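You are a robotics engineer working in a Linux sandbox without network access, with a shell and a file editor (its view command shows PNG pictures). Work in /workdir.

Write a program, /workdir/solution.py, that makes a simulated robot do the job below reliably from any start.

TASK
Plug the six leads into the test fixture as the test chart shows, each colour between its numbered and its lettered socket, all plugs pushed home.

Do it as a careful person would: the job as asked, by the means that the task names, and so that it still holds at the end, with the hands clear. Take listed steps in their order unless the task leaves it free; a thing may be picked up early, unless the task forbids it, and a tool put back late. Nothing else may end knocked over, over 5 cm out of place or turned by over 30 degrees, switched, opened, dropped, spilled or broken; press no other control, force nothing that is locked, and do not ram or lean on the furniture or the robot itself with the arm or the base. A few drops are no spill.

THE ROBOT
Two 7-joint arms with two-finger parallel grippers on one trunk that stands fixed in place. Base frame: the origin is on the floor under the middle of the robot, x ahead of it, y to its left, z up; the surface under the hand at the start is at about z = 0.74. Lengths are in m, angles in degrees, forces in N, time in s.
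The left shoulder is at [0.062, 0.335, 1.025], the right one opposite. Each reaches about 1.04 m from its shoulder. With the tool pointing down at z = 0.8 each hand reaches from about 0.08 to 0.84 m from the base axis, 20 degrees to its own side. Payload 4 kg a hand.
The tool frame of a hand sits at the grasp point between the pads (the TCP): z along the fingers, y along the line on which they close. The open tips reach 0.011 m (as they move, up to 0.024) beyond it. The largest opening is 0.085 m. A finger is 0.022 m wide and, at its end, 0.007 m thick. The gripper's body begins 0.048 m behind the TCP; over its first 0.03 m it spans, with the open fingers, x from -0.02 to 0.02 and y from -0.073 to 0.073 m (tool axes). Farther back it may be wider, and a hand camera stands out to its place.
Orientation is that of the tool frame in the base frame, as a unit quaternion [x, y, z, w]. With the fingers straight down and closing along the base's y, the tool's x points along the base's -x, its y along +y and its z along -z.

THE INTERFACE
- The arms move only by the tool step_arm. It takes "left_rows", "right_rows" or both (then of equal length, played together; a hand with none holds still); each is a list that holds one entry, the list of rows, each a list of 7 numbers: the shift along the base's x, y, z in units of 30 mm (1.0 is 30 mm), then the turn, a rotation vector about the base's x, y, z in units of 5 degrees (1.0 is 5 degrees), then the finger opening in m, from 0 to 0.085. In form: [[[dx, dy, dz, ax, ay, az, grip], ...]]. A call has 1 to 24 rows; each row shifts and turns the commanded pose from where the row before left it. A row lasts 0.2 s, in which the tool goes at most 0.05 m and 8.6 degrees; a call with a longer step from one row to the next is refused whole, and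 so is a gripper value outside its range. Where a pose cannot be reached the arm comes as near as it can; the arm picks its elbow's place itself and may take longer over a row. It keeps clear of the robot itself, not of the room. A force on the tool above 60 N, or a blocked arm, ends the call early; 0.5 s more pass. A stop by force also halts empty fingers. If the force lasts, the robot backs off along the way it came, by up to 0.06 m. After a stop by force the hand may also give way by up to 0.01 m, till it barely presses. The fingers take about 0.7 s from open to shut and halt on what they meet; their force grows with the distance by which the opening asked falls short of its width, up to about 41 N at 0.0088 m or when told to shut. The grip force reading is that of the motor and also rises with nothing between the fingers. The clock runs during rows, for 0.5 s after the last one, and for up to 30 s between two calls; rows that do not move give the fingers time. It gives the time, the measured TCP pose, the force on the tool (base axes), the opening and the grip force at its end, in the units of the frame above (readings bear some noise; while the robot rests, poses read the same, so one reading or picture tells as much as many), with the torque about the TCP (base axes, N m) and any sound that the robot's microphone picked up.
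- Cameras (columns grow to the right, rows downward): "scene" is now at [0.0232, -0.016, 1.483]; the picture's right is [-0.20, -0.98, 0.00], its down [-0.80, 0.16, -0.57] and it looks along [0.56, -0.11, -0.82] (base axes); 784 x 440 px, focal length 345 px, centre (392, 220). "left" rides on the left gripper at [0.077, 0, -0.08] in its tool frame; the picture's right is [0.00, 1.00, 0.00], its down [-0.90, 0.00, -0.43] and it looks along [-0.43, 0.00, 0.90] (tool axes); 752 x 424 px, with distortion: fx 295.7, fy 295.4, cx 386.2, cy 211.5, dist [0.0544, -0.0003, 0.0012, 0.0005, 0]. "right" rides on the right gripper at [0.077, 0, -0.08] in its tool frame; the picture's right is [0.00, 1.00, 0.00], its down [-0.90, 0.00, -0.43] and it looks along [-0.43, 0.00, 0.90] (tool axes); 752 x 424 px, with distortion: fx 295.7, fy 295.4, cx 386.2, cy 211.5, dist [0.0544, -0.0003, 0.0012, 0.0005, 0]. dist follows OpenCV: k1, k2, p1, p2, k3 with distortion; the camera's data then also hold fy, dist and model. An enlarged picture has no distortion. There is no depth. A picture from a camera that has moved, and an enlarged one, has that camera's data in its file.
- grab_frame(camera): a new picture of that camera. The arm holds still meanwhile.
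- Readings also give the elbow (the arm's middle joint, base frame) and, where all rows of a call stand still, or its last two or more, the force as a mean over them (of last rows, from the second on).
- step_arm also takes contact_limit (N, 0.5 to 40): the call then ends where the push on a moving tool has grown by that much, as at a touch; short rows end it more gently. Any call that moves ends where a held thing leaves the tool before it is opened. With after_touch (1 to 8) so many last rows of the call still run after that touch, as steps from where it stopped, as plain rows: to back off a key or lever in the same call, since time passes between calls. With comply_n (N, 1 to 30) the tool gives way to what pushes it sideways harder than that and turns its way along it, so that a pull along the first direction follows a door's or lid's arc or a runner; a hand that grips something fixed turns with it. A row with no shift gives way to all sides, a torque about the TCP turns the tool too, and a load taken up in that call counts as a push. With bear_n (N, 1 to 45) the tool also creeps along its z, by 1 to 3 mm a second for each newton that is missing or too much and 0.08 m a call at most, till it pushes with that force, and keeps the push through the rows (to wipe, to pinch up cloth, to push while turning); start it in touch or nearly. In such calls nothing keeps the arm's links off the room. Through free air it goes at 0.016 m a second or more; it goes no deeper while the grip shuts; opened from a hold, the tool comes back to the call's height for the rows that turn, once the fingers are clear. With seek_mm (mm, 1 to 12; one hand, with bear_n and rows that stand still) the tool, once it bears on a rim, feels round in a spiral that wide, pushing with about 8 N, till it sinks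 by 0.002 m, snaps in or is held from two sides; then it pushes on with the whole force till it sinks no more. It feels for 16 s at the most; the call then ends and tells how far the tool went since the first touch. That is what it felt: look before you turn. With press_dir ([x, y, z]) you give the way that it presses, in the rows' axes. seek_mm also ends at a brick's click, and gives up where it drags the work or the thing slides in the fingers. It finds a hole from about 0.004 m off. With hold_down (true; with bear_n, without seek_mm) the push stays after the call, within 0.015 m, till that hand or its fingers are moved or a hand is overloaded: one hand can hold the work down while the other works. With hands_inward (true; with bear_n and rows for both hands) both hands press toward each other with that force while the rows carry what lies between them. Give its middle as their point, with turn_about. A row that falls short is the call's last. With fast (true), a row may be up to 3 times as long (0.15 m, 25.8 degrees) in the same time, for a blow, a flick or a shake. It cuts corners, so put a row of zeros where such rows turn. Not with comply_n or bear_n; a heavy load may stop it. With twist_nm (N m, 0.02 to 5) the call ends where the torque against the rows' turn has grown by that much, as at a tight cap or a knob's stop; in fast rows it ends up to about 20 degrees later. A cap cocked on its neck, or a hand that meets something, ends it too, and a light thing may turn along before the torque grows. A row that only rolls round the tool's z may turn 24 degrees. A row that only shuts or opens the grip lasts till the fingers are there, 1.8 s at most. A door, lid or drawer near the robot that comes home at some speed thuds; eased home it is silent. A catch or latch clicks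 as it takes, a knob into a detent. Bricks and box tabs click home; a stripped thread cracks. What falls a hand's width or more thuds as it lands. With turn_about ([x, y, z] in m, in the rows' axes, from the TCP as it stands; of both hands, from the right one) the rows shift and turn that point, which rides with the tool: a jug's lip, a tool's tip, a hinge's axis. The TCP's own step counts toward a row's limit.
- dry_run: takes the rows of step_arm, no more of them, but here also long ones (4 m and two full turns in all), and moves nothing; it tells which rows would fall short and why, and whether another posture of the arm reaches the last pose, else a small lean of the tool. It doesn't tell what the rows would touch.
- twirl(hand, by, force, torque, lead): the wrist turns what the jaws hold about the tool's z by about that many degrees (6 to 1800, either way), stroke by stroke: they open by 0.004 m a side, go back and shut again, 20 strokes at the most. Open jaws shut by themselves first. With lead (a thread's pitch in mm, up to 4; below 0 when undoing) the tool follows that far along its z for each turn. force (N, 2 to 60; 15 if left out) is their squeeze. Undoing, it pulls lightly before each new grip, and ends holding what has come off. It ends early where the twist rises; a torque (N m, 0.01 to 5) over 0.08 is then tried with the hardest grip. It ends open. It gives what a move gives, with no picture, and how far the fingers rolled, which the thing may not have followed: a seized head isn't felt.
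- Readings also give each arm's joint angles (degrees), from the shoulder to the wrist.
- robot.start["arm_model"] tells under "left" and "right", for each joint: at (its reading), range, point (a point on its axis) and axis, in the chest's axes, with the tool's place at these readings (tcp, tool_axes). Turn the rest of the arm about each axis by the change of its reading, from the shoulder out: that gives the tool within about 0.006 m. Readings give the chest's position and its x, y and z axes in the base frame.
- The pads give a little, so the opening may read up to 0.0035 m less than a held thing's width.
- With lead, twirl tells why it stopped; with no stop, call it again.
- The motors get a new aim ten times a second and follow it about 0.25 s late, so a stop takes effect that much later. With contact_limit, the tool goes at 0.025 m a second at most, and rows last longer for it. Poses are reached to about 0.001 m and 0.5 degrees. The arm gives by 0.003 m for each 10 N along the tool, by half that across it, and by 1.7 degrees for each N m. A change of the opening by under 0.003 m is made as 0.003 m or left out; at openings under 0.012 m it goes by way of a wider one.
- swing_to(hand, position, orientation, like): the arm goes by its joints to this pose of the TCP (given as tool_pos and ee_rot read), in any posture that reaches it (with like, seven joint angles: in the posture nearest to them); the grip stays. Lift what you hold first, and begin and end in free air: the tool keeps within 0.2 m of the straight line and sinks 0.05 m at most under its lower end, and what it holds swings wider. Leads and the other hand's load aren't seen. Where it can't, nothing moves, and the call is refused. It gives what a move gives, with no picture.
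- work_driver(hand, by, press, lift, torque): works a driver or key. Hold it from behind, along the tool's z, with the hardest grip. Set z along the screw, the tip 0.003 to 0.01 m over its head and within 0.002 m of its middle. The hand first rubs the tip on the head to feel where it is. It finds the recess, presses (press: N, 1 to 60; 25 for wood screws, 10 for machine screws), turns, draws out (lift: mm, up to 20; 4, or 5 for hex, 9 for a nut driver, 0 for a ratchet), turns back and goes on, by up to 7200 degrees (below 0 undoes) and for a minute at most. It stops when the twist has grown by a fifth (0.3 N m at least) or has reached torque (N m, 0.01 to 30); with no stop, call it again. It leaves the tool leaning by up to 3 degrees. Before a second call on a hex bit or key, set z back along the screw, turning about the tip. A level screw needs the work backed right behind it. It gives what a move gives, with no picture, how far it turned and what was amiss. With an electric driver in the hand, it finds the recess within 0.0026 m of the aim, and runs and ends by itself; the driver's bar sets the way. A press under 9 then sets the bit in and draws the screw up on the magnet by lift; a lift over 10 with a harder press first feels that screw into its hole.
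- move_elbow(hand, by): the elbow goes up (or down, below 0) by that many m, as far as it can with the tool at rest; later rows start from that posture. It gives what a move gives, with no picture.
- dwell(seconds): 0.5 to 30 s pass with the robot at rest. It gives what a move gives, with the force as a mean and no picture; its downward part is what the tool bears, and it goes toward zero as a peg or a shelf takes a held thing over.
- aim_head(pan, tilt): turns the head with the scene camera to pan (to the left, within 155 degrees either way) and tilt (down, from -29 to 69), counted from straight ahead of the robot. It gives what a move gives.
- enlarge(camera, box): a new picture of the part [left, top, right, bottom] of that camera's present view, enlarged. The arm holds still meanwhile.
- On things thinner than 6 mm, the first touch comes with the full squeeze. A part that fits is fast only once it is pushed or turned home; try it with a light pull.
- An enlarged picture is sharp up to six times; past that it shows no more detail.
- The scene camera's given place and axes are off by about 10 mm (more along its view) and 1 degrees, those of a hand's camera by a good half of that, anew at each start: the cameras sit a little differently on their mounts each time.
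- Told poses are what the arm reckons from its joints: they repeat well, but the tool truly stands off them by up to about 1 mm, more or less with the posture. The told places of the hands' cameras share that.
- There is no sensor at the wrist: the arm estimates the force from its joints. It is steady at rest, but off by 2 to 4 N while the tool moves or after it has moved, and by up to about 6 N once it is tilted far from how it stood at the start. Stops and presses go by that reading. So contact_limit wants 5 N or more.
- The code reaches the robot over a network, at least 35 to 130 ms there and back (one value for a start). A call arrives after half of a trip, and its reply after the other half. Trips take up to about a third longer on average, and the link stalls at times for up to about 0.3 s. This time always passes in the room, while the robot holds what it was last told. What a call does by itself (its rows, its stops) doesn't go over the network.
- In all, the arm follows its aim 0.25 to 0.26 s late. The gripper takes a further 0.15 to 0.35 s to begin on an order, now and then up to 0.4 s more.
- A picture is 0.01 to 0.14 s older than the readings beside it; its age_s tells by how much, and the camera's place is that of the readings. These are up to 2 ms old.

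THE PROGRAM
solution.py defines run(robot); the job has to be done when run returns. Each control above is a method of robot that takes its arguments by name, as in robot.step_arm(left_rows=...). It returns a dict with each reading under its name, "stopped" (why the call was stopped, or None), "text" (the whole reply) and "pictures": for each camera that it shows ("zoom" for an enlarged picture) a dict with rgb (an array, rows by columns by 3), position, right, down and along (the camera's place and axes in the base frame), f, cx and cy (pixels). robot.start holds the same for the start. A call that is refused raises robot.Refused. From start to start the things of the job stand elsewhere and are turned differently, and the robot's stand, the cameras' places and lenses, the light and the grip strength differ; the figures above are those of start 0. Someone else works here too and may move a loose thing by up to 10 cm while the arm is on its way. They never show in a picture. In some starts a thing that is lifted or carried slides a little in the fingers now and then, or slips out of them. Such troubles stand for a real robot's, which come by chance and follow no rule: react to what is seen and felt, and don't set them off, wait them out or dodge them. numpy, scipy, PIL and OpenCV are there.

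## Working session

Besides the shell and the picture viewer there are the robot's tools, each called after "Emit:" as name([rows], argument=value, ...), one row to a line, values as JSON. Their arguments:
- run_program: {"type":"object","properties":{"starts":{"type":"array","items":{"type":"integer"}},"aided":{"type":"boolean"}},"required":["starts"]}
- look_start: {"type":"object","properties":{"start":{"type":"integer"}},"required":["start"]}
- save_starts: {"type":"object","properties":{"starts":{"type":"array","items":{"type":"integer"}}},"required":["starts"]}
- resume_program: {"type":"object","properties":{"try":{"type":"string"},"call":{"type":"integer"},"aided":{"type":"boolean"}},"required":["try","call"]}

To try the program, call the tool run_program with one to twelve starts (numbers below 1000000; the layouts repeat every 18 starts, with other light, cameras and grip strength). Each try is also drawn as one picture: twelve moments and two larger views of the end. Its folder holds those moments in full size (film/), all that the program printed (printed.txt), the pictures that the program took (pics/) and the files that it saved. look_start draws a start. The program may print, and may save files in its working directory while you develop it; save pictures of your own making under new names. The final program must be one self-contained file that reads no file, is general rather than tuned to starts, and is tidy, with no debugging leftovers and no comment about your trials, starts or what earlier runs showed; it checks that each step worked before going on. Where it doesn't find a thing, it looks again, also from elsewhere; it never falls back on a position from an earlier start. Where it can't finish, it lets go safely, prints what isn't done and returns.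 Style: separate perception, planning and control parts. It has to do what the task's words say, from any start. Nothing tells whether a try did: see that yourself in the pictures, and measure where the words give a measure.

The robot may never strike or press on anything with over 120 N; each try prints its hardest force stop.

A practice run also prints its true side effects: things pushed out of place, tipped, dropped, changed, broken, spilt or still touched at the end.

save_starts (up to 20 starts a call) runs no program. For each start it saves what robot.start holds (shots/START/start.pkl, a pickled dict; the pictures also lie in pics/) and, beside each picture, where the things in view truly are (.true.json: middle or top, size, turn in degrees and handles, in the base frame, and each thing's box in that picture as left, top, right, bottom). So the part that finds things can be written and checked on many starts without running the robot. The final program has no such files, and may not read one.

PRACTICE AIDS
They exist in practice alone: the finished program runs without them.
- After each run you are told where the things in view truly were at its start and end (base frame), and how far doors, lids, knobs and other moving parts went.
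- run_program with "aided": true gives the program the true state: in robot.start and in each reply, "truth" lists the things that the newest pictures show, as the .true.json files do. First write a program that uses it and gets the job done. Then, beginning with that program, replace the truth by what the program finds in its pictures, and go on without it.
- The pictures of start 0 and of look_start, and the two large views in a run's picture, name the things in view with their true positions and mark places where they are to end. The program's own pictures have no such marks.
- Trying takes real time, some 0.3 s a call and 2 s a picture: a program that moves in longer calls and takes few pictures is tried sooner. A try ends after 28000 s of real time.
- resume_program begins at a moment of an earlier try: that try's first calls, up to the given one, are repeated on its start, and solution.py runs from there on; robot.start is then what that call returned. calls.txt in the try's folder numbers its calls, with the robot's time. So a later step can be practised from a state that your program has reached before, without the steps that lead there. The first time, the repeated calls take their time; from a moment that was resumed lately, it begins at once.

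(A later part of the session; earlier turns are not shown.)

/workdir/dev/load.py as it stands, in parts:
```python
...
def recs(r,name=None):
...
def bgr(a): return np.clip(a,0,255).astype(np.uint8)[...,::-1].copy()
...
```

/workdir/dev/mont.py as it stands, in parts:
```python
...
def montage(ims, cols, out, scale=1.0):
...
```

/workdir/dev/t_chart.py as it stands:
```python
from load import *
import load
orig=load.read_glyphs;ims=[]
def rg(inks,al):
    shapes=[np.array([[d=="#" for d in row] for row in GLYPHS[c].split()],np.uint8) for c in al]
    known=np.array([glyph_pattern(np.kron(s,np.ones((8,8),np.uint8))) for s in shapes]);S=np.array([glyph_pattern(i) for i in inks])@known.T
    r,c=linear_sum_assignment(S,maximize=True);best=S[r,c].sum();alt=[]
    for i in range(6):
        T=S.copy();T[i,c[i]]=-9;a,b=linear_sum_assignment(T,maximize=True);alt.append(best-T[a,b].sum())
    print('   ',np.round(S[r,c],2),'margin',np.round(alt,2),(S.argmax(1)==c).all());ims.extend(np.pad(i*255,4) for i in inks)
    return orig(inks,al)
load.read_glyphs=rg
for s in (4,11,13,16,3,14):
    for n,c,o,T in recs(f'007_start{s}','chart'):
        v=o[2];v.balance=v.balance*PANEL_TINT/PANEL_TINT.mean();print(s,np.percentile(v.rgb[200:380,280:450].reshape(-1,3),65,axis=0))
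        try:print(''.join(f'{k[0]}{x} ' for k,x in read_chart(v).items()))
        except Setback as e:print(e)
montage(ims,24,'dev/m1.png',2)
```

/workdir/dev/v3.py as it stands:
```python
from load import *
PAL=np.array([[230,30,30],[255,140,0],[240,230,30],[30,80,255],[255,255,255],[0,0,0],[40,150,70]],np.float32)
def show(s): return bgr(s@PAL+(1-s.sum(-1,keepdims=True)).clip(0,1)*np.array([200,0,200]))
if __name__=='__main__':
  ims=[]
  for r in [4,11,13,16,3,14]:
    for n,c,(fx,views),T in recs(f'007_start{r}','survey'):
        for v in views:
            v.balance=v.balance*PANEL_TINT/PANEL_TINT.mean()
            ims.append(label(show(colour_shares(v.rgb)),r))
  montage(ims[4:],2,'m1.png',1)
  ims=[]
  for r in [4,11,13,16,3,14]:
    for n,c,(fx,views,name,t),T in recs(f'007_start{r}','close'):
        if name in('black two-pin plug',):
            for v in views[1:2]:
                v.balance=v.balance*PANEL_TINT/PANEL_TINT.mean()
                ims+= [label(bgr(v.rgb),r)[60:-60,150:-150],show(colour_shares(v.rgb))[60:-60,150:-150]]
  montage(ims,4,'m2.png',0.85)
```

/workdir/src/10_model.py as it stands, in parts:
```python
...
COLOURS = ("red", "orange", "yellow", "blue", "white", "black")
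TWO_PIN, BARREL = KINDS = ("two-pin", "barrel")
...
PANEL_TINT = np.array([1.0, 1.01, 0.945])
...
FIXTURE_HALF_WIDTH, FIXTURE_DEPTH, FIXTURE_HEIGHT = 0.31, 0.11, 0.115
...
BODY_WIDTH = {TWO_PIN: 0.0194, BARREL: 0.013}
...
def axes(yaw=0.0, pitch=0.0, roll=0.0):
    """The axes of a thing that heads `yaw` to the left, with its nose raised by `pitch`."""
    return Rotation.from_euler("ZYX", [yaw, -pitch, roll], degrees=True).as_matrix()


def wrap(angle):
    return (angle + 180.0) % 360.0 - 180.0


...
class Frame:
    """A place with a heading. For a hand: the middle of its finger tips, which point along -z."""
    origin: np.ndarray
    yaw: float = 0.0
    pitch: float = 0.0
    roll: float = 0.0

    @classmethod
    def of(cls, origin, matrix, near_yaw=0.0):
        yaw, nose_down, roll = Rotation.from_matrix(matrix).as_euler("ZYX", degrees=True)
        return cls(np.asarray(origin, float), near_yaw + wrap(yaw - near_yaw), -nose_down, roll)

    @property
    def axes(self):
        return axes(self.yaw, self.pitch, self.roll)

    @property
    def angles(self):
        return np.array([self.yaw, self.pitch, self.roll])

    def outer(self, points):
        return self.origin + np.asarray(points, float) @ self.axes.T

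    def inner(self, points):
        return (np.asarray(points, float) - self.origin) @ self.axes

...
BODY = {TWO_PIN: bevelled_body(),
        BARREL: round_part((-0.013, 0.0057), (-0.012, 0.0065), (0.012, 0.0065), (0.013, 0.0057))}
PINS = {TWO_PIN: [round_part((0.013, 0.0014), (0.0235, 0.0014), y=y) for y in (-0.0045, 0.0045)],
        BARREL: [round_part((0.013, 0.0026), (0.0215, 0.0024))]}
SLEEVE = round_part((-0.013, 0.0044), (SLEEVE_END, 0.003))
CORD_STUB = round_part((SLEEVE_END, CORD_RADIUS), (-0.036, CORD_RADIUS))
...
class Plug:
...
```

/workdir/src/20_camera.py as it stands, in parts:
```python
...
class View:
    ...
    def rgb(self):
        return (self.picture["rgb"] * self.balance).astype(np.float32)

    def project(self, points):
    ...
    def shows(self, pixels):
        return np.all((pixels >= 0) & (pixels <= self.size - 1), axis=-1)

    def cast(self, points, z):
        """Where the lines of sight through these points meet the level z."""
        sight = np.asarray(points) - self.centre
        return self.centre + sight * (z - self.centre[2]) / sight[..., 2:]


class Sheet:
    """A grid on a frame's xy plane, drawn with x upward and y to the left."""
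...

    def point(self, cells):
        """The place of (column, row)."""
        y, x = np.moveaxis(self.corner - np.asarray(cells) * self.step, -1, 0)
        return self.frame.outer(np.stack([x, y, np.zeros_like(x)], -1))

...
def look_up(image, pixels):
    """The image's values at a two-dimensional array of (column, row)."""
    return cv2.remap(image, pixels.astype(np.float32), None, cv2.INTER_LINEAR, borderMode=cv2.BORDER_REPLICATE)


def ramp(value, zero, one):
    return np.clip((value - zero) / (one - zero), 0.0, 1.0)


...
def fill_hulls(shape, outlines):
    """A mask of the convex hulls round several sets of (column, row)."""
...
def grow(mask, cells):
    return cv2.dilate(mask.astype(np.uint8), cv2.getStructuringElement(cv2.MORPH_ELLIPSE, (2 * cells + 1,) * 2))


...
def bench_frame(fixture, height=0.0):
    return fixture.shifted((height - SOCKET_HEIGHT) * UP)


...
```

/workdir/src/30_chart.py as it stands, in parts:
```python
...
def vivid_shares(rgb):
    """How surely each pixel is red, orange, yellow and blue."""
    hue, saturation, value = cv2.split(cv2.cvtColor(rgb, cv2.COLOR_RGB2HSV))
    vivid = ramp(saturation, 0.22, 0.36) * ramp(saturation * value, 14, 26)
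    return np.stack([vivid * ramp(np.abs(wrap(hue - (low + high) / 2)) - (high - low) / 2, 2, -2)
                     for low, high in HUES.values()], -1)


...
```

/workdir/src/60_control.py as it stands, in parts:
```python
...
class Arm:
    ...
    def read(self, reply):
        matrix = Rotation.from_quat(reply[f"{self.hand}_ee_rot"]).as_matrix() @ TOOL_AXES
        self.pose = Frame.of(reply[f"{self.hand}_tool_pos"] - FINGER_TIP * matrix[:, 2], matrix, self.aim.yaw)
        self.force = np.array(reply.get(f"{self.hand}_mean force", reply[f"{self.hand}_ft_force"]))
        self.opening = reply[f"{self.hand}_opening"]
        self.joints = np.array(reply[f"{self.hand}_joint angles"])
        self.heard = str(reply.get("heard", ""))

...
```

View /workdir/dev/m1.png

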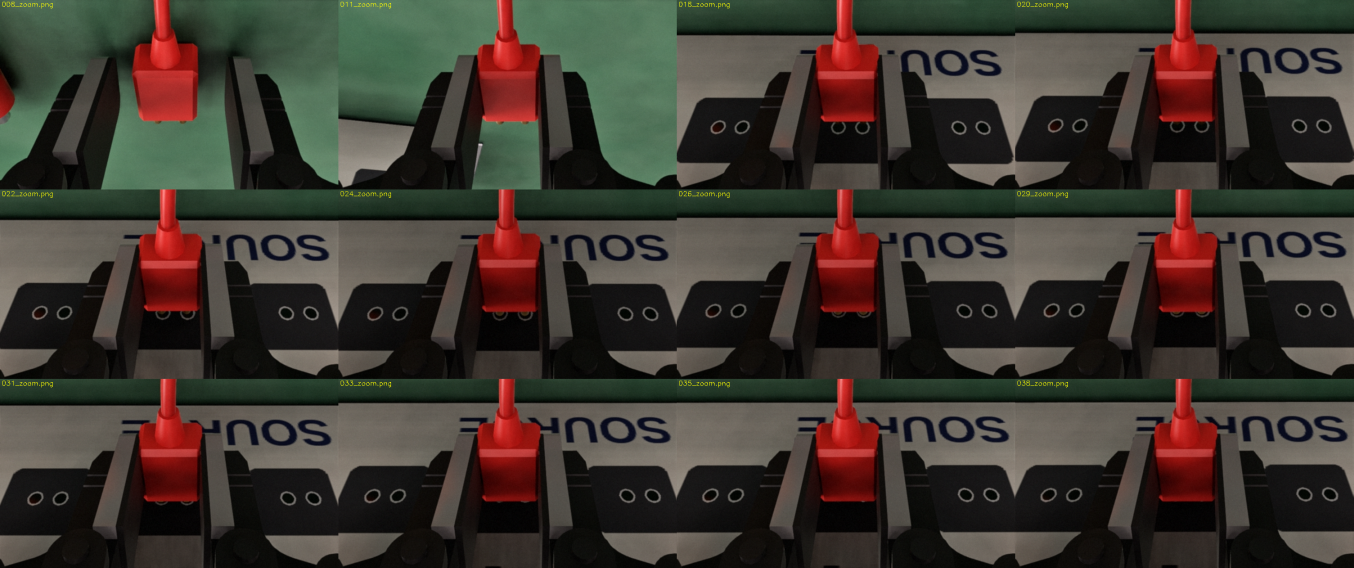

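```bash
cd /workdir && python3 - <<'E'
p='src/20_camera.py';s=open(p).read()
s=s.replace('''        return self.centre + sight * (z - self.centre[2]) / sight[..., 2:]
''','''        return self.centre + sight * (z - self.centre[2]) / np.minimum(sight[..., 2:], -1e-3)

    def ground(self, z):
        """What each pixel of an enlarged picture shows of the level z."""
        columns, rows = np.meshgrid(*map(np.arange, self.size))
        slopes = (np.dstack([columns, rows]) - self.middle) / self.focal
        return self.cast(self.centre + self.axes[:, 2] + slopes @ self.axes[:, :2].T, z)
''')
s=s.replace('''    def point(self, cells):''','''    @classmethod
    def square(cls, frame, half, step):
        return cls(frame, (-half, half), (-half, half), step)

    def point(self, cells):''')
open(p,'w').write(s)
E
cat > src/40_leads.py <<'E'


# ======================================================================================
# Perception: the leads
# ======================================================================================

MAT = len(COLOURS)  # the share of the bench's green mat follows those of the colours


def colour_shares(rgb):
    """How surely each pixel has each lead's colour, and how surely it is the mat."""
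    vivid = vivid_shares(rgb)
    plain = 1 - vivid.sum(-1).clip(0, 1)
    red, green, blue = np.moveaxis(cv2.GaussianBlur(rgb, (0, 0), 0.8), -1, 0)
    greenness = (green - 0.6 * red - 0.4 * blue) / (green + 3)
    light = rgb.mean(-1)
    surely_mat = (plain > 0.9) & (greenness > 0.06) & (light > 20)
    grey = ramp(greenness / local_level(greenness, surely_mat, 50), 0.62, 0.38)
    bright = ramp(light / local_level(light, surely_mat, 75), 0.95, 1.25)
    plain *= ramp(light, 6, 12)
    return np.dstack([vivid, plain * grey * bright, plain * grey * (1 - bright), plain * (1 - grey)]).astype(np.float32)


def local_level(value, mask, percentile):
    """A percentile of the masked values round each pixel."""
    size = tuple(np.array(value.shape[::-1]) // 16 + 1)
    weight, total = (cv2.resize(np.float32(a), size, interpolation=cv2.INTER_AREA) for a in (mask, value * mask))
    if weight.max() <= 0.5:
        return np.full_like(value, max(value.mean(), 0.25))
    nearest = ndimage.distance_transform_edt(weight <= 0.5, return_distances=False, return_indices=True)
    level = ndimage.percentile_filter((total / np.maximum(weight, 0.5))[tuple(nearest)], percentile, 11)
    return cv2.resize(level, value.shape[::-1])


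class Sight:
    """An enlarged view sorted into colours; the fixture and what lies off the mat are left blank."""

    def __init__(self, view, fixture, mat_edge=-np.inf):
        self.view = view
        self.shares = colour_shares(view.rgb)
        bench = bench_frame(fixture)
        x, y, _ = np.moveaxis(bench.inner(view.ground(bench.origin[2])), -1, 0)
        self.blank = (x < mat_edge) | (x > np.where(np.abs(y) < FIXTURE_HALF_WIDTH + 0.02, -0.003, 0.03))
        self.shares[self.blank, COLOURS.index("white"):] = 0

    def at(self, points):
        pixels = self.view.project(points)
        return look_up(self.shares, pixels) * self.view.shows(pixels)[..., None]


def plug_parts(kind):
    return [BODY[kind], SLEEVE, CORD_STUB]


def silhouette(plug, shape, to_cells, rim):
    """Masks of a plug's coloured parts and of a band round them, `rim` cells wide."""
    def draw(parts):
        return fill_hulls(shape, [to_cells(plug.frame.outer(part)) for part in parts])

    inside = draw(plug_parts(plug.kind))
    return np.float32(inside), np.float32(grow(inside, rim + rim // 3) > grow(inside | draw(PINS[plug.kind]), rim // 3))


def spot_plugs(sight, sheet, colour):
    """The plugs of one colour that may lie on a sheet, each with how well its shape matches."""
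    def evidence(grid):
        shares = sight.at(grid.points())
        own = shares[..., COLOURS.index(colour)]
        return own, own - 1.5 * shares[..., MAT]

    bulk = cv2.GaussianBlur(evidence(sheet)[1], (0, 0), 0.003 / sheet.step)
    plugs = []
    for _ in range(6):
        _, peak, _, cell = cv2.minMaxLoc(bulk)
        if peak < 0.2:
            break
        cv2.circle(bulk, cell, int(0.014 / sheet.step), -1, cv2.FILLED)
        spot = Frame(sheet.point(cell))
        stencil, window, shifts = (Sheet.square(spot, half, 0.001) for half in (0.044, 0.058, 0.014))
        own, gain = evidence(window)

        def match(kind, yaw):
            inside, band = silhouette(Plug(colour, kind, Frame(spot.origin, yaw)), stencil.shape,
                                      lambda points: stencil.cell(sight.view.cast(points, spot.origin[2])), 3)
            score = cv2.matchTemplate(gain, inside, cv2.TM_CCORR) - cv2.matchTemplate(own, band, cv2.TM_CCORR)
            _, best, _, shift = cv2.minMaxLoc(score / inside.sum())
            return Plug(colour, kind, Frame(shifts.point(shift), yaw), best)

        plugs += [max((match(kind, yaw) for yaw in np.arange(-180.0, 180.0, 7.5)), key=lambda plug: plug.quality)
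                  for kind in KINDS]
    return plugs


def best_ends(plugs, kinds):
    """The most convincing choice of at most one plug of each kind, no two in the same place."""
    def worth(choice):
        if len(choice) == 2 and np.linalg.norm(choice[0].frame.origin - choice[1].frame.origin) < 0.014:
            return -1.0
        return sum((plug.quality - 0.15) * BODY_WIDTH[plug.kind] for plug in choice)

    options = [[None] + [plug for plug in plugs if plug.kind == kind] for kind in kinds]
    return max(([plug for plug in choice if plug] for choice in product(*options)), key=worth)


def outline(view, plug):
    """Points of a plug that lie on its outline in a view, and the outline's outward normals there."""
    parts = plug_parts(plug.kind) + PINS[plug.kind]
    pixels = [view.project(plug.frame.outer(part)) for part in parts]
    points, normals = [], []
    for index in (0, 1):
        order = cv2.convexHull(np.float32(pixels[index]), returnPoints=False).ravel()
        order = np.r_[order, order[0]]
        sides = np.diff(pixels[index][order], axis=0)
        lengths = np.linalg.norm(sides, axis=1)
        place = np.interp(np.arange(0, lengths.sum() - 1, 3.0), np.r_[0, lengths.cumsum()], np.arange(len(order)))
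        side, share = place.astype(int), place[:, None] % 1
        on_rim = parts[index][order[side]] * (1 - share) + parts[index][order[side + 1]] * share
        others = grow(fill_hulls(view.size[::-1], pixels[:index] + pixels[index + 1:]), 2)
        free = look_up(others, view.project(plug.frame.outer(on_rim))[None])[0] == 0
        points.append(on_rim[free])
        normals.append((sides[:, ::-1] * (1, -1) / lengths[:, None])[side][free])
    return np.vstack(points), np.vstack(normals)


def find_edges(sight, plug, search):
    """Where, near a plug's outline, its colour gives way to the mat: (plug points, normals, pixels)."""
    points, normals = outline(sight.view, plug)
    pixels = sight.view.project(plug.frame.outer(points))
    span = search * sight.view.focal[0] / np.linalg.norm(plug.frame.origin - sight.view.centre)
    offsets = np.arange(-span - 6, span + 3, 0.5)
    probes = pixels[:, None] + offsets[:, None] * normals[:, None]
    shares = look_up(sight.shares, probes)
    rise = ndimage.correlate1d(shares[..., MAT], np.r_[-np.arange(1, 5), 0, np.arange(4, 0, -1)] / 10, mode="nearest")
    behind = ndimage.correlate1d(shares[..., COLOURS.index(plug.colour)], np.r_[np.ones(12), np.zeros(13)] / 12)
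    strength = rise * ramp(behind, 0.1, 0.3) * sight.view.shows(probes) * (np.abs(offsets) <= span)
    best = (strength - 0.2 * np.abs(offsets) / span).argmax(-1)
    found = strength[np.arange(len(best)), best] > 0.45
    return points[found], normals[found], (pixels + offsets[best, None] * normals)[found]


def fit_plug(sights, plug, doubt):
    """The plug moved so that its outline fits all sights; `doubt` is how far off its place and angles may be."""
    def moved(state):
        change = state[:6] * doubt
        return replace(plug, frame=Frame(plug.frame.outer(change[:3]), *(plug.frame.angles + change[3:])))

    def errors(state):
        frame = moved(state).frame
        gaps = [((pixels - sight.view.project(frame.outer(points))) * normals).sum(-1) - state[6]
                for sight, (points, normals, pixels) in zip(sights, edges)]
        gaps = np.concatenate(gaps)
        return np.r_[0.3 * np.sign(gaps) * np.sqrt(4 * np.log1p(gaps ** 2 / 4)), state]

    state = np.zeros(7)  # the last is how many pixels the colour bleeds past the outline
    for search in (0.006, 0.004, 0.0025, 0.0015, 0.001):
        edges = [find_edges(sight, moved(state), search) for sight in sights]
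        state = least_squares(errors, state, max_nfev=15).x
    plug = moved(state)
    return replace(plug, quality=min(shape_match(sight, plug) for sight in sights))


def shape_match(sight, plug):
    """Near 1 where a plug's colour fills its silhouette and no more."""
    rim = 0.003 * sight.view.focal[0] / np.linalg.norm(plug.frame.origin - sight.view.centre)
    inside, band = silhouette(plug, sight.blank.shape, sight.view.project, int(rim))
    own = sight.shares[..., COLOURS.index(plug.colour)]
    return ((inside * (own - 1.5 * sight.shares[..., MAT])).sum() - (band * own).sum()) / max(inside.sum(), 1)
E
cd dev && cat > t_spot.py <<'E'
from load import *
def tr(T,p):
    t=T.get(f'{p.colour} {p.kind} plug')
    if t is None: return ''
    d=(p.frame.origin-t['centre'])*1000
    return f"d {d[0]:.1f} {d[1]:.1f} {d[2]:.1f} yaw {wrap(p.frame.yaw-t['yaw']-90):.1f}"
if __name__=='__main__':
  for r in [4,11,13,16,3,14]:
    T=list(recs(f'007_start{r}','survey'))[0][3]
    for x in recs(f'007_start{r}'): T={**x[3],**T}
    for n,c,(fx,views),_ in recs(f'007_start{r}','survey'):
        t0=time.time()
        for v in views: v.balance=v.balance*PANEL_TINT/PANEL_TINT.mean()
        S=[Sight(v,fx,-0.36) for v in views]
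        sheets=[Sheet(bench_frame(fx,0.0065),(-0.4,0),ys,0.001) for ys in((0,0.52),(-0.52,0))]
        out=[]
        for col in COLOURS:
            c=[p for s,sh in zip(S,sheets) for p in spot_plugs(s,sh,col)]
            b=best_ends(c,KINDS)
            out.append(col+' '+' | '.join(f"{p.quality:.2f} {tr(T,p)}" for p in b)+f" rest {max([p.quality for p in c if all(np.linalg.norm(p.frame.origin-q.frame.origin)>0.02 or p.kind!=q.kind for q in b)]):.2f} n{len(c)//2}")
        print(r,round(time.time()-t0,1));print('\n'.join(out))
E
python3 -c "
from load import *
x=list(recs('007_start4','close'))[0];print(x[2][3])"; python3 t_spot.py
```

```text
{'name': 'red two-pin plug', 'centre': [0.565, 0.408, 0.746], 'size': [0.019, 0.013, 0.044], 'yaw': -109.0, 'tilt': 90, 'foot_top_z': [0.74, 0.753]}
4 5.2
red 0.88 d -1.2 1.3 0.3 yaw 4.0 | 0.86 d -0.4 0.3 0.3 yaw 4.0 rest 0.73 n6
orange 0.94 d -1.8 -0.7 0.3 yaw -1.0 | 0.93 d -1.9 -0.7 0.3 yaw -1.0 rest 0.72 n10
yellow 0.93 d -3.0 -1.6 0.3 yaw 0.5 | 0.92 d -2.2 -1.6 0.3 yaw -0.5 rest 0.67 n6
blue 0.84  | 0.85  rest 0.71 n6
white 0.88 d -1.6 -0.5 0.3 yaw 1.0 | 0.89 d -0.7 -0.5 0.3 yaw 1.0 rest 0.68 n6
black 0.57 d -5.1 58.5 0.3 yaw 1.5 rest 0.35 n5
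11 5.1
red 0.95 d -2.6 1.3 0.6 yaw 0.0 | 0.92 d -1.7 0.3 0.6 yaw 0.0 rest 0.73 n6
orange 0.94 d -3.2 0.3 0.6 yaw -1.5 | 0.92 d -2.3 0.4 0.6 yaw -1.5 rest 0.71 n9
yellow 0.91 d -2.4 0.3 0.6 yaw 2.0 | 0.91 d -3.5 1.3 0.6 yaw 2.0 rest 0.69 n6
blue 0.91  | 0.92  rest 0.65 n6
white 0.91 d -2.9 -0.6 0.6 yaw -0.5 | 0.92 d -1.0 0.4 0.6 yaw -0.5 rest 0.70 n6
black 0.42 d -2.4 1.5 -0.4 yaw 3.5 | 0.34 d -2.5 1.5 -0.4 yaw 3.5 rest 0.56 n5
13 6.1
red 0.83 d -3.1 -0.2 -0.1 yaw 2.5 | 0.91 d -1.2 -0.2 -0.1 yaw 2.5 rest 0.73 n6
orange 0.79 d -3.4 0.8 -0.1 yaw 4.0 | 0.74 d -3.6 1.6 -1.1 yaw 3.0 rest 0.72 n9
yellow 0.80 d -2.7 0.5 -0.1 yaw -4.0 | 0.64 d -1.9 0.6 -0.1 yaw -1.5 rest 0.69 n12
blue 0.85  | 0.68  rest 0.65 n6
white 0.89 d -2.2 0.6 -0.1 yaw 3.0 | 0.88 d -0.3 0.6 -0.1 yaw 3.0 rest 0.69 n9
black 0.36 d -3.0 -0.2 -0.1 yaw 3.0 | 0.25 d -1.1 -1.3 -1.1 yaw -1.5 rest 0.53 n5
16 5.0
red 0.88 d -3.0 -0.2 0.8 yaw -2.0 | 0.86 d -3.0 -1.2 0.8 yaw -2.5 rest 0.74 n6
orange 0.90 d -2.8 -1.3 0.8 yaw -2.5 | 0.85 d -1.8 -0.3 0.8 yaw -2.5 rest 0.73 n8
yellow 0.90 d -2.7 -1.3 0.8 yaw -0.5 | 0.89 d -2.7 -0.2 0.8 yaw -0.5 rest 0.67 n6
blue 0.85  | 0.80  rest 0.72 n6
white 0.92 d -1.9 0.8 0.8 yaw 1.5 | 0.93 d -1.9 -0.2 0.8 yaw 1.5 rest 0.71 n6
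black 0.56 d 0.3 -0.3 0.8 yaw 2.0 | 0.51 d 1.4 0.7 0.8 yaw 2.0 rest 0.58 n6Traceback (most recent call last):
  File "/workdir/dev/t_spot.py", line 20, in <module>
    out.append(col+' '+' | '.join(f"{p.quality:.2f} {tr(T,p)}" for p in b)+f" rest {max([p.quality for p in c if all(np.linalg.norm(p.frame.origin-q.frame.origin)>0.02 or p.kind!=q.kind for q in b)]):.2f} n{len(c)//2}")
                                                                                    ~~~^^^^^^^^^^^^^^^^^^^^^^^^^^^^^^^^^^^^^^^^^^^^^^^^^^^^^^^^^^^^^^^^^^^^^^^^^^^^^^^^^^^^^^^^^^^^^^^^^^^^^^^^^^^^^^^^
ValueError: max() iterable argument is empty
```

```bash
cd /workdir && python3 - <<'E'
p='src/40_leads.py';s=open(p).read()
a=s.index('def colour_shares');b=s.index('def local_level')
s=s[:a]+'''def colour_shares(rgb):
    """How surely each pixel has each lead's colour, and how surely it is the mat."""
    vivid = vivid_shares(rgb)
    plain = 1 - vivid.sum(-1).clip(0, 1)
    red, green, blue = np.moveaxis(cv2.GaussianBlur(rgb, (0, 0), 0.7), -1, 0)
    excess, light = green - 0.6 * red - 0.4 * blue, rgb.mean(-1)
    greenness = excess / (green + 5)
    surely_mat = (plain > 0.9) & (greenness > 0.06) & (light > 20)
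    mat = (ramp(greenness / local_level(greenness, surely_mat, 50), 0.38, 0.62)
           * ramp((excess + 2) / (ndimage.maximum_filter(excess * surely_mat, 5) + 2), 0.35, 0.6))
    bright = ramp(light / local_level(light, surely_mat, 75), 0.95, 1.25)
    return np.float32(np.dstack([vivid, plain[..., None] * np.dstack([(1 - mat) * bright, (1 - mat) * (1 - bright), mat])]))


'''+s[b:]
s=s.replace("np.float32(grow(inside, rim + rim // 3) >","2 * np.float32(grow(inside, rim + rim // 3) >")
open(p,'w').write(s)
E
cd dev; sed -i 's/for q in b)\]):.2f}/for q in b)]+[0]):.2f}/' t_spot.py; python3 t_spot.py | grep -E "^[0-9]|black|blue|yellow"
cat > v5.py <<'E'
from load import *
from v3 import show
ims=[]
for r in [4,11,13,16,3,14]:
    T={}
    for x in recs(f'007_start{r}'): T={**x[3],**T}
    for n,c,(fx,views),_ in recs(f'007_start{r}','survey'):
        v=views[1];v.balance=v.balance*PANEL_TINT/PANEL_TINT.mean()
        u,w=v.project(T['black two-pin plug']['centre']).astype(int)
        for im in (bgr(v.rgb),show(colour_shares(v.rgb))): ims.append(cv2.resize(im[w-40:w+35,u-30:u+80],None,fx=3,fy=3,interpolation=0))
montage(ims,4,'m1.png')
E
python3 v5.py
```

```text
4 5.4
yellow 0.90 d -3.0 -1.6 0.3 yaw 0.5 | 0.88 d -1.2 -0.7 0.3 yaw -0.5 rest 0.42 n6
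blue 0.83  | 0.82  rest 0.47 n6
black 0.54 d -2.1 -1.4 0.3 yaw 1.5 | 0.54 d -1.2 -0.5 0.3 yaw 1.5 rest 0.46 n4
11 5.4
yellow 0.87 d -2.4 0.3 0.6 yaw 2.0 | 0.85 d -3.5 1.3 0.6 yaw 2.0 rest 0.41 n6
blue 0.89  | 0.89  rest 0.40 n6
black 0.56 d -2.4 1.5 -0.4 yaw 3.5 | 0.50 d -1.5 0.5 -0.4 yaw 3.5 rest 0.46 n5
13 6.5
yellow 0.74 d -2.7 0.5 -0.1 yaw -4.0 | 0.59 d -2.8 0.6 -0.1 yaw -1.5 rest 0.42 n12
blue 0.84  | 0.65  rest 0.42 n6
black 0.43 d -4.0 -0.2 -0.1 yaw 3.0 | 0.41 d -1.1 -1.3 -1.1 yaw -1.5 rest 0.41 n4
16 5.5
yellow 0.87 d -2.7 -1.3 0.8 yaw -0.5 | 0.85 d -2.7 -0.2 0.8 yaw -0.5 rest 0.40 n6
blue 0.82  | 0.76  rest 0.48 n6
black 0.65 d -0.7 -0.3 0.8 yaw 2.0 | 0.59 d -0.6 0.7 0.8 yaw 2.0 rest 0.47 n6
3 5.2
yellow 0.70 d -3.0 0.3 0.6 yaw 2.0 | 0.55 d -4.1 1.3 0.6 yaw 2.0 rest 0.48 n7
blue 0.63 d -2.6 1.3 0.6 yaw 1.0 | 0.48 d -2.6 1.3 -0.4 yaw 0.5 rest 0.35 n6
black 0.51 d -2.3 0.3 0.6 yaw -0.5 | 0.49 d -1.4 -0.7 0.6 yaw -0.5 rest 0.45 n5
14 5.9
yellow 0.74 d -2.1 -0.6 0.9 yaw 1.0 | 0.68 d -2.2 0.4 0.9 yaw 1.0 rest 0.39 n9
blue 0.73  | 0.69  rest 0.40 n6
black 0.63 d -2.2 -0.5 0.9 yaw -2.0 | 0.63 d -1.3 -0.6 0.9 yaw 1.5 rest 0.37 n5
```

View /workdir/dev/m1.png

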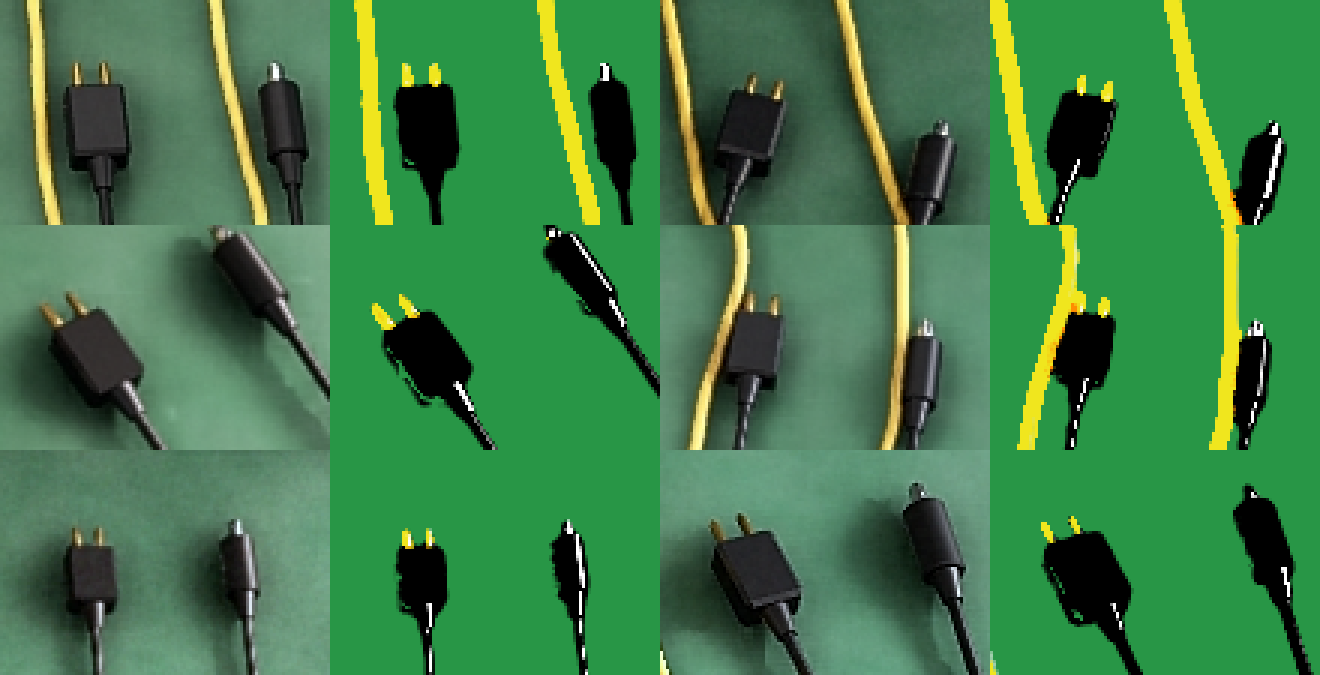

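```bash
cd /workdir && python3 - <<'E'
p='src/40_leads.py';s=open(p).read()
a=s.index('def silhouette');b=s.index('def spot_plugs')
s=s[:a]+'''def silhouette(plug, shape, to_cells, slack):
    """Weights for the inside of a plug's coloured parts and for a band round them; `slack` is 1 mm in cells."""
    def draw(parts):
        return fill_hulls(shape, [to_cells(plug.frame.outer(part)) for part in parts])

    whole = draw(plug_parts(plug.kind))
    band = grow(whole, 4 * slack) > grow(whole | draw(PINS[plug.kind]), slack)
    return np.float32(1 - grow(1 - whole, slack)), 1.5 * np.float32(band)


'''+s[b:]
s=s.replace("spot.origin[2])), 3)","spot.origin[2])), 1)")
s=s.replace('''    rim = 0.003 * sight.view.focal[0] / np.linalg.norm(plug.frame.origin - sight.view.centre)
    inside, band = silhouette(plug, sight.blank.shape, sight.view.project, int(rim))
''','''    slack = round(0.001 * sight.view.scale_at(plug.frame.origin))
    inside, band = silhouette(plug, sight.blank.shape, sight.view.project, slack)
''')
s=s.replace("span = search * sight.view.focal[0] / np.linalg.norm(plug.frame.origin - sight.view.centre)","span = search * sight.view.scale_at(plug.frame.origin)")
open(p,'w').write(s)
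p='src/20_camera.py';s=open(p).read()
s=s.replace('''    def cast(self''','''    def scale_at(self, point):
        """Pixels per m."""
        return self.focal[0] / np.linalg.norm(point - self.centre)

    def cast(self''')
open(p,'w').write(s)
E
cd dev; python3 t_spot.py | cut -d' ' -f1,2,10,17-19 | tr '\n' ';'
cat > t_fit.py <<'E'
from load import *
from t_spot import tr
for r in [4,11,13,16,3,14]:
    for n,c,(fx,views,name,t),T in recs(f'007_start{r}','close'):
        t0=time.time()
        for v in views: v.balance=v.balance*PANEL_TINT/PANEL_TINT.mean()
        S=[Sight(v,fx,-0.36) for v in views]
        col,kind,_=name.split()
        c=spot_plugs(S[0],Sheet.square(Frame(np.r_[t['centre'][:2],fx.origin[2]-0.0435]),0.05,0.001),col)
        p=[p for p in best_ends(c,KINDS) if p.kind==kind][0]
        q=fit_plug(S,p,np.array([.003,.003,.003,5,4,4 if kind==TWO_PIN else 0.01]))
        print(r,name[:9],len(S),f"{p.quality:.2f} {q.quality:.2f}",tr({name:t},q),np.round(q.frame.angles[1:],1),t.get('tilt'),round(time.time()-t0,1))
E
python3 t_fit.py
```

```text
4 5.8;red 0.93 0.91 rest 0.62 n6;orange 0.96 0.94 rest 0.77 n10;yellow 0.95 0.93 rest 0.52 n6;blue 0.95;white 0.97 0.95 rest 0.60 n6;black 0.81 0.85 rest 0.61 n4;11 5.7;red 0.97 0.94 rest 0.58 n6;orange 0.94 0.90 rest 0.65 n9;yellow 0.93 0.88 rest 0.48 n6;blue 0.95;white 0.96 0.94 rest 0.56 n6;black 0.78 0.71 rest 0.59 n5;13 6.8;red 0.88 0.94 rest 0.63 n6;orange 0.86 0.77 rest 0.58 n9;yellow 0.81 0.63 rest 0.50 n12;blue 0.93;white 0.93 0.90 rest 0.52 n9;black 0.64 0.68 rest 0.58 n4;16 5.6;red 0.94 0.90 rest 0.62 n6;orange 0.93 0.87 rest 0.64 n8;yellow 0.95 0.93 rest 0.52 n6;blue 0.93;white 0.97 0.95 rest 0.58 n6;black 0.83 0.78 rest 0.61 n6;3 5.4;red 0.93 0.94 rest 0.58 n6;orange 0.80 0.53 rest 0.56 n6;yellow 0.79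 0.70 rest 0.56 n7;blue 0.71 0.53 rest 0.47 n6;white 0.93 0.94 rest 0.55 n6;black 0.74 0.73 rest 0.57 n5;14 6.3;red 0.85 0.77 rest 0.61 n6;orange 0.69 0.54 rest 0.51 n9;yellow 0.91 0.88 rest 0.52 n9;blue 0.87;white 0.95 0.94 rest 0.57 n6;black 0.84 0.84 rest 0.55 n5;4 red two-p 3 0.91 0.97 d -0.6 -0.4 -0.0 yaw -0.1 [-0.2 -0.4] 90 0.8
4 white two 3 0.96 0.96 d -1.3 -1.0 0.7 yaw 0.2 [-0.1 -0.3] 90 0.7
4 white bar 3 0.95 0.94 d 0.1 -1.1 -0.9 yaw 0.1 [-0.  0.] 90 0.7
4 orange ba 3 0.44 0.38 d 0.0 -1.4 -0.0 yaw -0.1 [-0.3  0. ] 90 0.7
4 yellow tw 3 0.96 0.96 d -2.4 -0.7 -1.7 yaw 0.1 [-0.3 -0.6] 90 0.7
4 black two 3 0.91 0.69 d -2.2 -0.4 -1.0 yaw 0.2 [-0.3  1.4] 90 0.8
4 black bar 3 0.90 0.85 d -2.2 -0.0 -0.3 yaw -0.0 [0. 0.] 90 0.6
11 red two-p 3 0.97 0.96 d -2.8 0.7 -0.1 yaw 0.4 [ 0.4 -2. ] 90 0.6
11 white two 3 0.97 0.96 d -3.7 0.1 0.3 yaw -0.3 [ 0.1 -0.6] 90 0.7
11 white bar 3 0.96 0.94 d -1.8 0.8 -0.4 yaw -0.3 [-0.1 -0. ] 90 0.7
11 orange ba 3 0.95 0.93 d -2.0 0.9 -0.7 yaw -0.1 [-0.  0.] 90 0.5
11 yellow tw 3 0.96 0.95 d -1.2 1.3 -0.7 yaw 0.5 [-0.   0.8] 90 0.5
11 black two 3 0.83 0.69 d -1.3 2.4 -0.7 yaw 0.0 [-1.9  1.8] 89 0.8
11 black bar 3 0.80 0.78 d -0.6 1.6 -0.6 yaw 0.2 [0.2 0. ] 90 0.7
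13 red two-p 3 0.82 0.85 d -1.8 -1.1 -0.4 yaw 0.6 [-0.1 -0.8] 90 0.7
13 white two 3 0.91 0.96 d -2.2 -0.0 -0.8 yaw -0.4 [-0.  -0.6] 90 0.8
13 white bar 3 0.93 0.94 d -1.1 0.1 -0.3 yaw -0.3 [-0.6  0. ] 90 0.8
13 orange ba 3 0.80 0.66 d -1.5 -0.7 -1.2 yaw 0.4 [-1.6  0. ] 89 0.5
13 yellow tw 3 0.93 0.86 d -2.7 1.1 -0.6 yaw -0.0 [-0.9 -1.1] 90 0.7
13 black two 3 0.78 0.64 d -2.7 -1.0 -1.1 yaw -0.4 [-0.1 -1.5] 90 0.7
13 black bar 3 0.70 0.75 d -1.5 -1.0 -1.1 yaw -0.6 [-0.9 -0. ] 88 1.0
16 red two-p 3 0.96 0.96 d 0.5 -0.6 -1.0 yaw 0.1 [0.2 1.3] 90 1.1
16 white two 3 0.96 0.96 d 0.3 -0.4 -0.8 yaw 0.4 [0.5 1. ] 90 1.1
16 white bar 3 0.95 0.94 d 0.5 -1.2 -1.1 yaw 0.2 [0.3 0. ] 90 0.9
16 orange ba 3 0.82 0.84 d 0.3 -1.0 -0.3 yaw -0.0 [0.2 0. ] 90 0.7
16 yellow tw 3 0.95 0.95 d -2.5 -0.2 -0.4 yaw 0.3 [-0.1 -0.3] 90 0.8
16 black two 3 0.91 0.68 d -2.5 0.7 0.9 yaw 0.6 [1.7 5.2] 90 0.6
16 black bar 3 0.80 0.82 d -1.6 0.4 0.6 yaw -0.5 [ 1.3 -0. ] 90 0.5
3 red two-p 3 0.91 0.96 d -1.3 0.4 0.3 yaw -0.3 [-0.3 -0.7] 90 0.8
3 white two 3 0.96 0.96 d -1.5 1.4 0.2 yaw -0.2 [ 0.5 -1.2] 90 0.5
3 white bar 3 0.95 0.94 d -1.1 1.4 0.3 yaw 0.2 [0.1 0. ] 90 0.7
3 orange ba 3 0.93 0.78 d -1.0 2.6 0.3 yaw -0.2 [-0.2  0. ] 90 0.8
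3 yellow tw 3 0.86 0.92 d -2.3 -1.3 -0.9 yaw -0.4 [ 0.1 -3.1] 90 0.8
3 black two 3 0.92 0.64 d -2.2 -0.8 -1.3 yaw -0.4 [0.1 1.5] 90 0.5
3 black bar 3 0.66 0.64 d -1.9 -1.6 -0.1 yaw -0.8 [0.6 0. ] 90 0.7
14 red two-p 3 0.88 0.86 d -1.1 -0.5 -0.5 yaw 0.3 [ 0.  -1.7] 90 0.7
14 white two 3 0.94 0.96 d -0.8 0.1 0.2 yaw 0.3 [-0.1 -0.6] 90 0.6
14 white bar 3 0.94 0.94 d -0.0 -0.2 0.2 yaw 0.2 [-0.2  0. ] 90 0.9
14 orange ba 3 0.68 0.49 d 0.4 -0.7 -0.9 yaw 0.2 [0. 0.] 90 0.6
14 yellow tw 3 0.92 0.93 d -2.1 -1.0 0.1 yaw 0.4 [-0.1 -0. ] 90 0.6
14 black two 3 0.84 0.61 d -2.4 -0.3 0.1 yaw -0.1 [0.1 1.4] 90 0.7
14 black bar 3 0.61 0.73 d -1.5 -0.9 -0.3 yaw -0.6 [1.1 0. ] 90 0.9
```

```bash
cd /workdir
cd dev && cat > t_hue.py <<'E'
from load import *
for r in [4,11,13,16,3,14]:
    for n,c,(fx,views,name,t),T in recs(f'007_start{r}','close'):
        col,kind,_=name.split()
        if col not in('orange','yellow'):continue
        o=[]
        for v in views:
            v.balance=v.balance*PANEL_TINT/PANEL_TINT.mean()
            ins,_=silhouette(Plug(col,kind,Frame(np.array(t['centre'])-[.0015,0,0],t['yaw']+90)),v.size[::-1],v.project,7)
            h=cv2.cvtColor(v.rgb,cv2.COLOR_RGB2HSV)[ins>0];raw=v.picture['rgb'][ins>0]
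            o.append(f"{np.percentile(h[:,0],[5,50,95]).round()} s{np.median(h[:,1]):.2f} {np.median(raw,0).astype(int)}")
        print(r,col,v.balance.round(2),*o)
E
python3 t_hue.py
```

```text
4 orange [0.97 1.02 1.02] [33. 40. 43.] s0.57 [255 197 105] [26. 38. 43.] s0.60 [255 190  98] [26. 36. 40.] s0.59 [255 183 100]
4 yellow [1.02 1.   0.98] [53. 54. 55.] s0.56 [225 215 104] [49. 54. 54.] s0.57 [250 238 112] [52. 54. 55.] s0.54 [229 220 111]
11 orange [1.01 1.01 0.98] [24. 28. 30.] s0.69 [241 154  76] [22. 27. 33.] s0.75 [246 144  64] [24. 29. 32.] s0.71 [254 161  75]
11 yellow [1.01 1.02 0.97] [51. 51. 52.] s0.67 [228 204  78] [46. 51. 55.] s0.68 [243 216  82] [48. 51. 52.] s0.68 [215 191  71]
13 orange [0.98 0.99 1.04] [19. 27. 34.] s0.71 [215 131  59] [18. 21. 33.] s0.77 [195  97  41] [19. 32. 38.] s0.66 [253 176  82]
13 yellow [0.96 0.99 1.06] [50. 51. 54.] s0.58 [253 224  96] [43. 54. 58.] s0.56 [254 232 101] [48. 59. 85.] s0.55 [255 243 103]
16 orange [0.99 0.97 1.05] [24. 30. 34.] s0.63 [253 177  88] [21. 26. 33.] s0.68 [238 151  73] [23. 32. 36.] s0.60 [254 192  97]
16 yellow [1.   0.99 1.02] [52. 53. 54.] s0.54 [234 221 106] [47. 52. 54.] s0.55 [234 220 104] [51. 53. 55.] s0.51 [249 237 119]
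3 orange [0.93 1.   1.09] [27. 34. 37.] s0.59 [254 176  87] [19. 32. 50.] s0.53 [236 162  84] [23. 35. 41.] s0.59 [254 177  85]
3 yellow [0.93 1.   1.08] [48. 57. 60.] s0.56 [255 230  97] [42. 58. 60.] s0.54 [254 231 101] [46. 55. 58.] s0.57 [255 225  94]
14 orange [0.95 1.01 1.05] [20. 33. 67.] s0.65 [246 164  78] [19. 25. 45.] s0.75 [233 125  53] [21. 36. 61.] s0.64 [254 178  84]
14 yellow [1.05 0.99 0.96] [47. 54. 54.] s0.57 [234 233 111] [41. 53. 54.] s0.57 [211 209  99] [48. 54. 56.] s0.58 [204 203  94]
```

```bash
cd /workdir && python3 - <<'E'
p='src/20_camera.py';s=open(p).read()
s=s.replace('''return (self.picture["rgb"] * self.balance).astype(np.float32)''','''return np.float32(np.minimum(self.picture["rgb"] * self.balance, 255 * self.balance.min()))''')
open(p,'w').write(s)
p='src/30_chart.py';s=open(p).read()
s=s.replace('''    vivid = ramp(saturation, 0.22''','''    hue -= 8 * ramp(value, 130, 230) * ramp(hue, 12, 38)  # overexposed orange tends to yellow
    vivid = ramp(saturation, 0.22''')
open(p,'w').write(s)
E
cd dev; python3 t_spot.py | grep -E "orange|yellow|red" | cut -d' ' -f1,2,10,17-19 | tr '\n' ';'; python3 t_fit.py | grep -E "orange|yellow" | cut -c1-70; cd ..; python3 dev/t_chart.py 2>&1 | tail -8 | cut -c1-200
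```

```text
red 0.93 0.91 rest 0.62 n6;orange 0.96 0.94 rest 0.77 n10;yellow 0.95 0.93 rest 0.52 n6;red 0.97 0.94 rest 0.58 n6;orange 0.94 0.90 rest 0.65 n10;yellow 0.93 0.88 rest 0.47 n6;red 0.88 0.94 rest 0.63 n6;orange 0.86 0.78 rest 0.57 n9;yellow 0.79 0.61 rest 0.47 n9;red 0.94 0.90 rest 0.62 n6;orange 0.95 0.89 rest 0.64 n9;yellow 0.94 0.92 rest 0.51 n6;red 0.93 0.94 rest 0.58 n6;orange 0.86 0.74 rest 0.60 n7;yellow 0.84 0.76 rest 0.51 n6;red 0.85 0.77 rest 0.61 n6;orange 0.83 0.64 rest 0.70 n10;yellow 0.91 0.87 rest 0.53 n5;4 orange ba 3 0.95 0.94 d 0.0 -1.4 -0.0 yaw -0.0 [-0.4  0. ] 90 0.7
4 yellow tw 3 0.96 0.96 d -2.4 -0.7 -1.7 yaw 0.1 [-0.3 -0.6] 90 0.7
11 orange ba 3 0.95 0.93 d -2.0 0.9 -0.7 yaw -0.1 [-0.  0.] 90 0.6
11 yellow tw 3 0.96 0.94 d -1.2 1.3 -0.7 yaw 0.5 [-0.   0.8] 90 0.6
13 orange ba 3 0.79 0.76 d -1.5 -0.8 -1.2 yaw 0.3 [-1.6  0. ] 89 0.6
13 yellow tw 3 0.92 0.82 d -2.7 1.1 -0.7 yaw -0.0 [-0.7 -1.2] 90 0.7
16 orange ba 3 0.82 0.84 d 0.3 -1.0 -0.3 yaw -0.0 [0.2 0. ] 90 0.7
16 yellow tw 3 0.95 0.95 d -2.5 -0.2 -0.4 yaw 0.3 [ 0.  -0.3] 90 0.8
3 orange ba 3 0.95 0.80 d -1.0 2.6 0.3 yaw -0.2 [-0.2  0. ] 90 0.8
3 yellow tw 3 0.90 0.93 d -2.3 -1.4 -0.8 yaw -0.1 [-0.3 -1.5] 90 0.6
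14 orange ba 3 0.76 0.71 d 0.5 -0.9 -1.0 yaw -0.5 [ 0.6 -0. ] 90 0.8
14 yellow tw 3 0.89 0.92 d -2.1 -1.0 0.0 yaw 0.4 [-0.2 -0. ] 90 0.5
3 [206.6927 205.1184 205.8808]
    [0.84 0.83 0.9  0.62 0.87 0.9 ] margin [0.76 0.8  0.8  0.76 0.73 0.73] True
    [0.85 0.82 0.77 0.78 0.91 0.91] margin [1.28 0.41 0.3  0.53 0.53 0.3 ] True
yellow1 yellowA blue2 blueC white3 whiteB red4 redE black5 blackF orange6 orangeD 
14 [243.0906 244.0476 244.0476]
    [0.88 0.79 0.88 0.71 0.82 0.82] margin [1.02 0.9  0.9  1.02 0.67 0.67] True
    [0.83 0.86 0.86 0.87 0.87 0.94] margin [1.35 0.5  0.45 0.67 0.67 0.45] True
yellow1 yellowA blue2 blueC white3 whiteB red4 redE black5 blackF orange6 orangeD 
```

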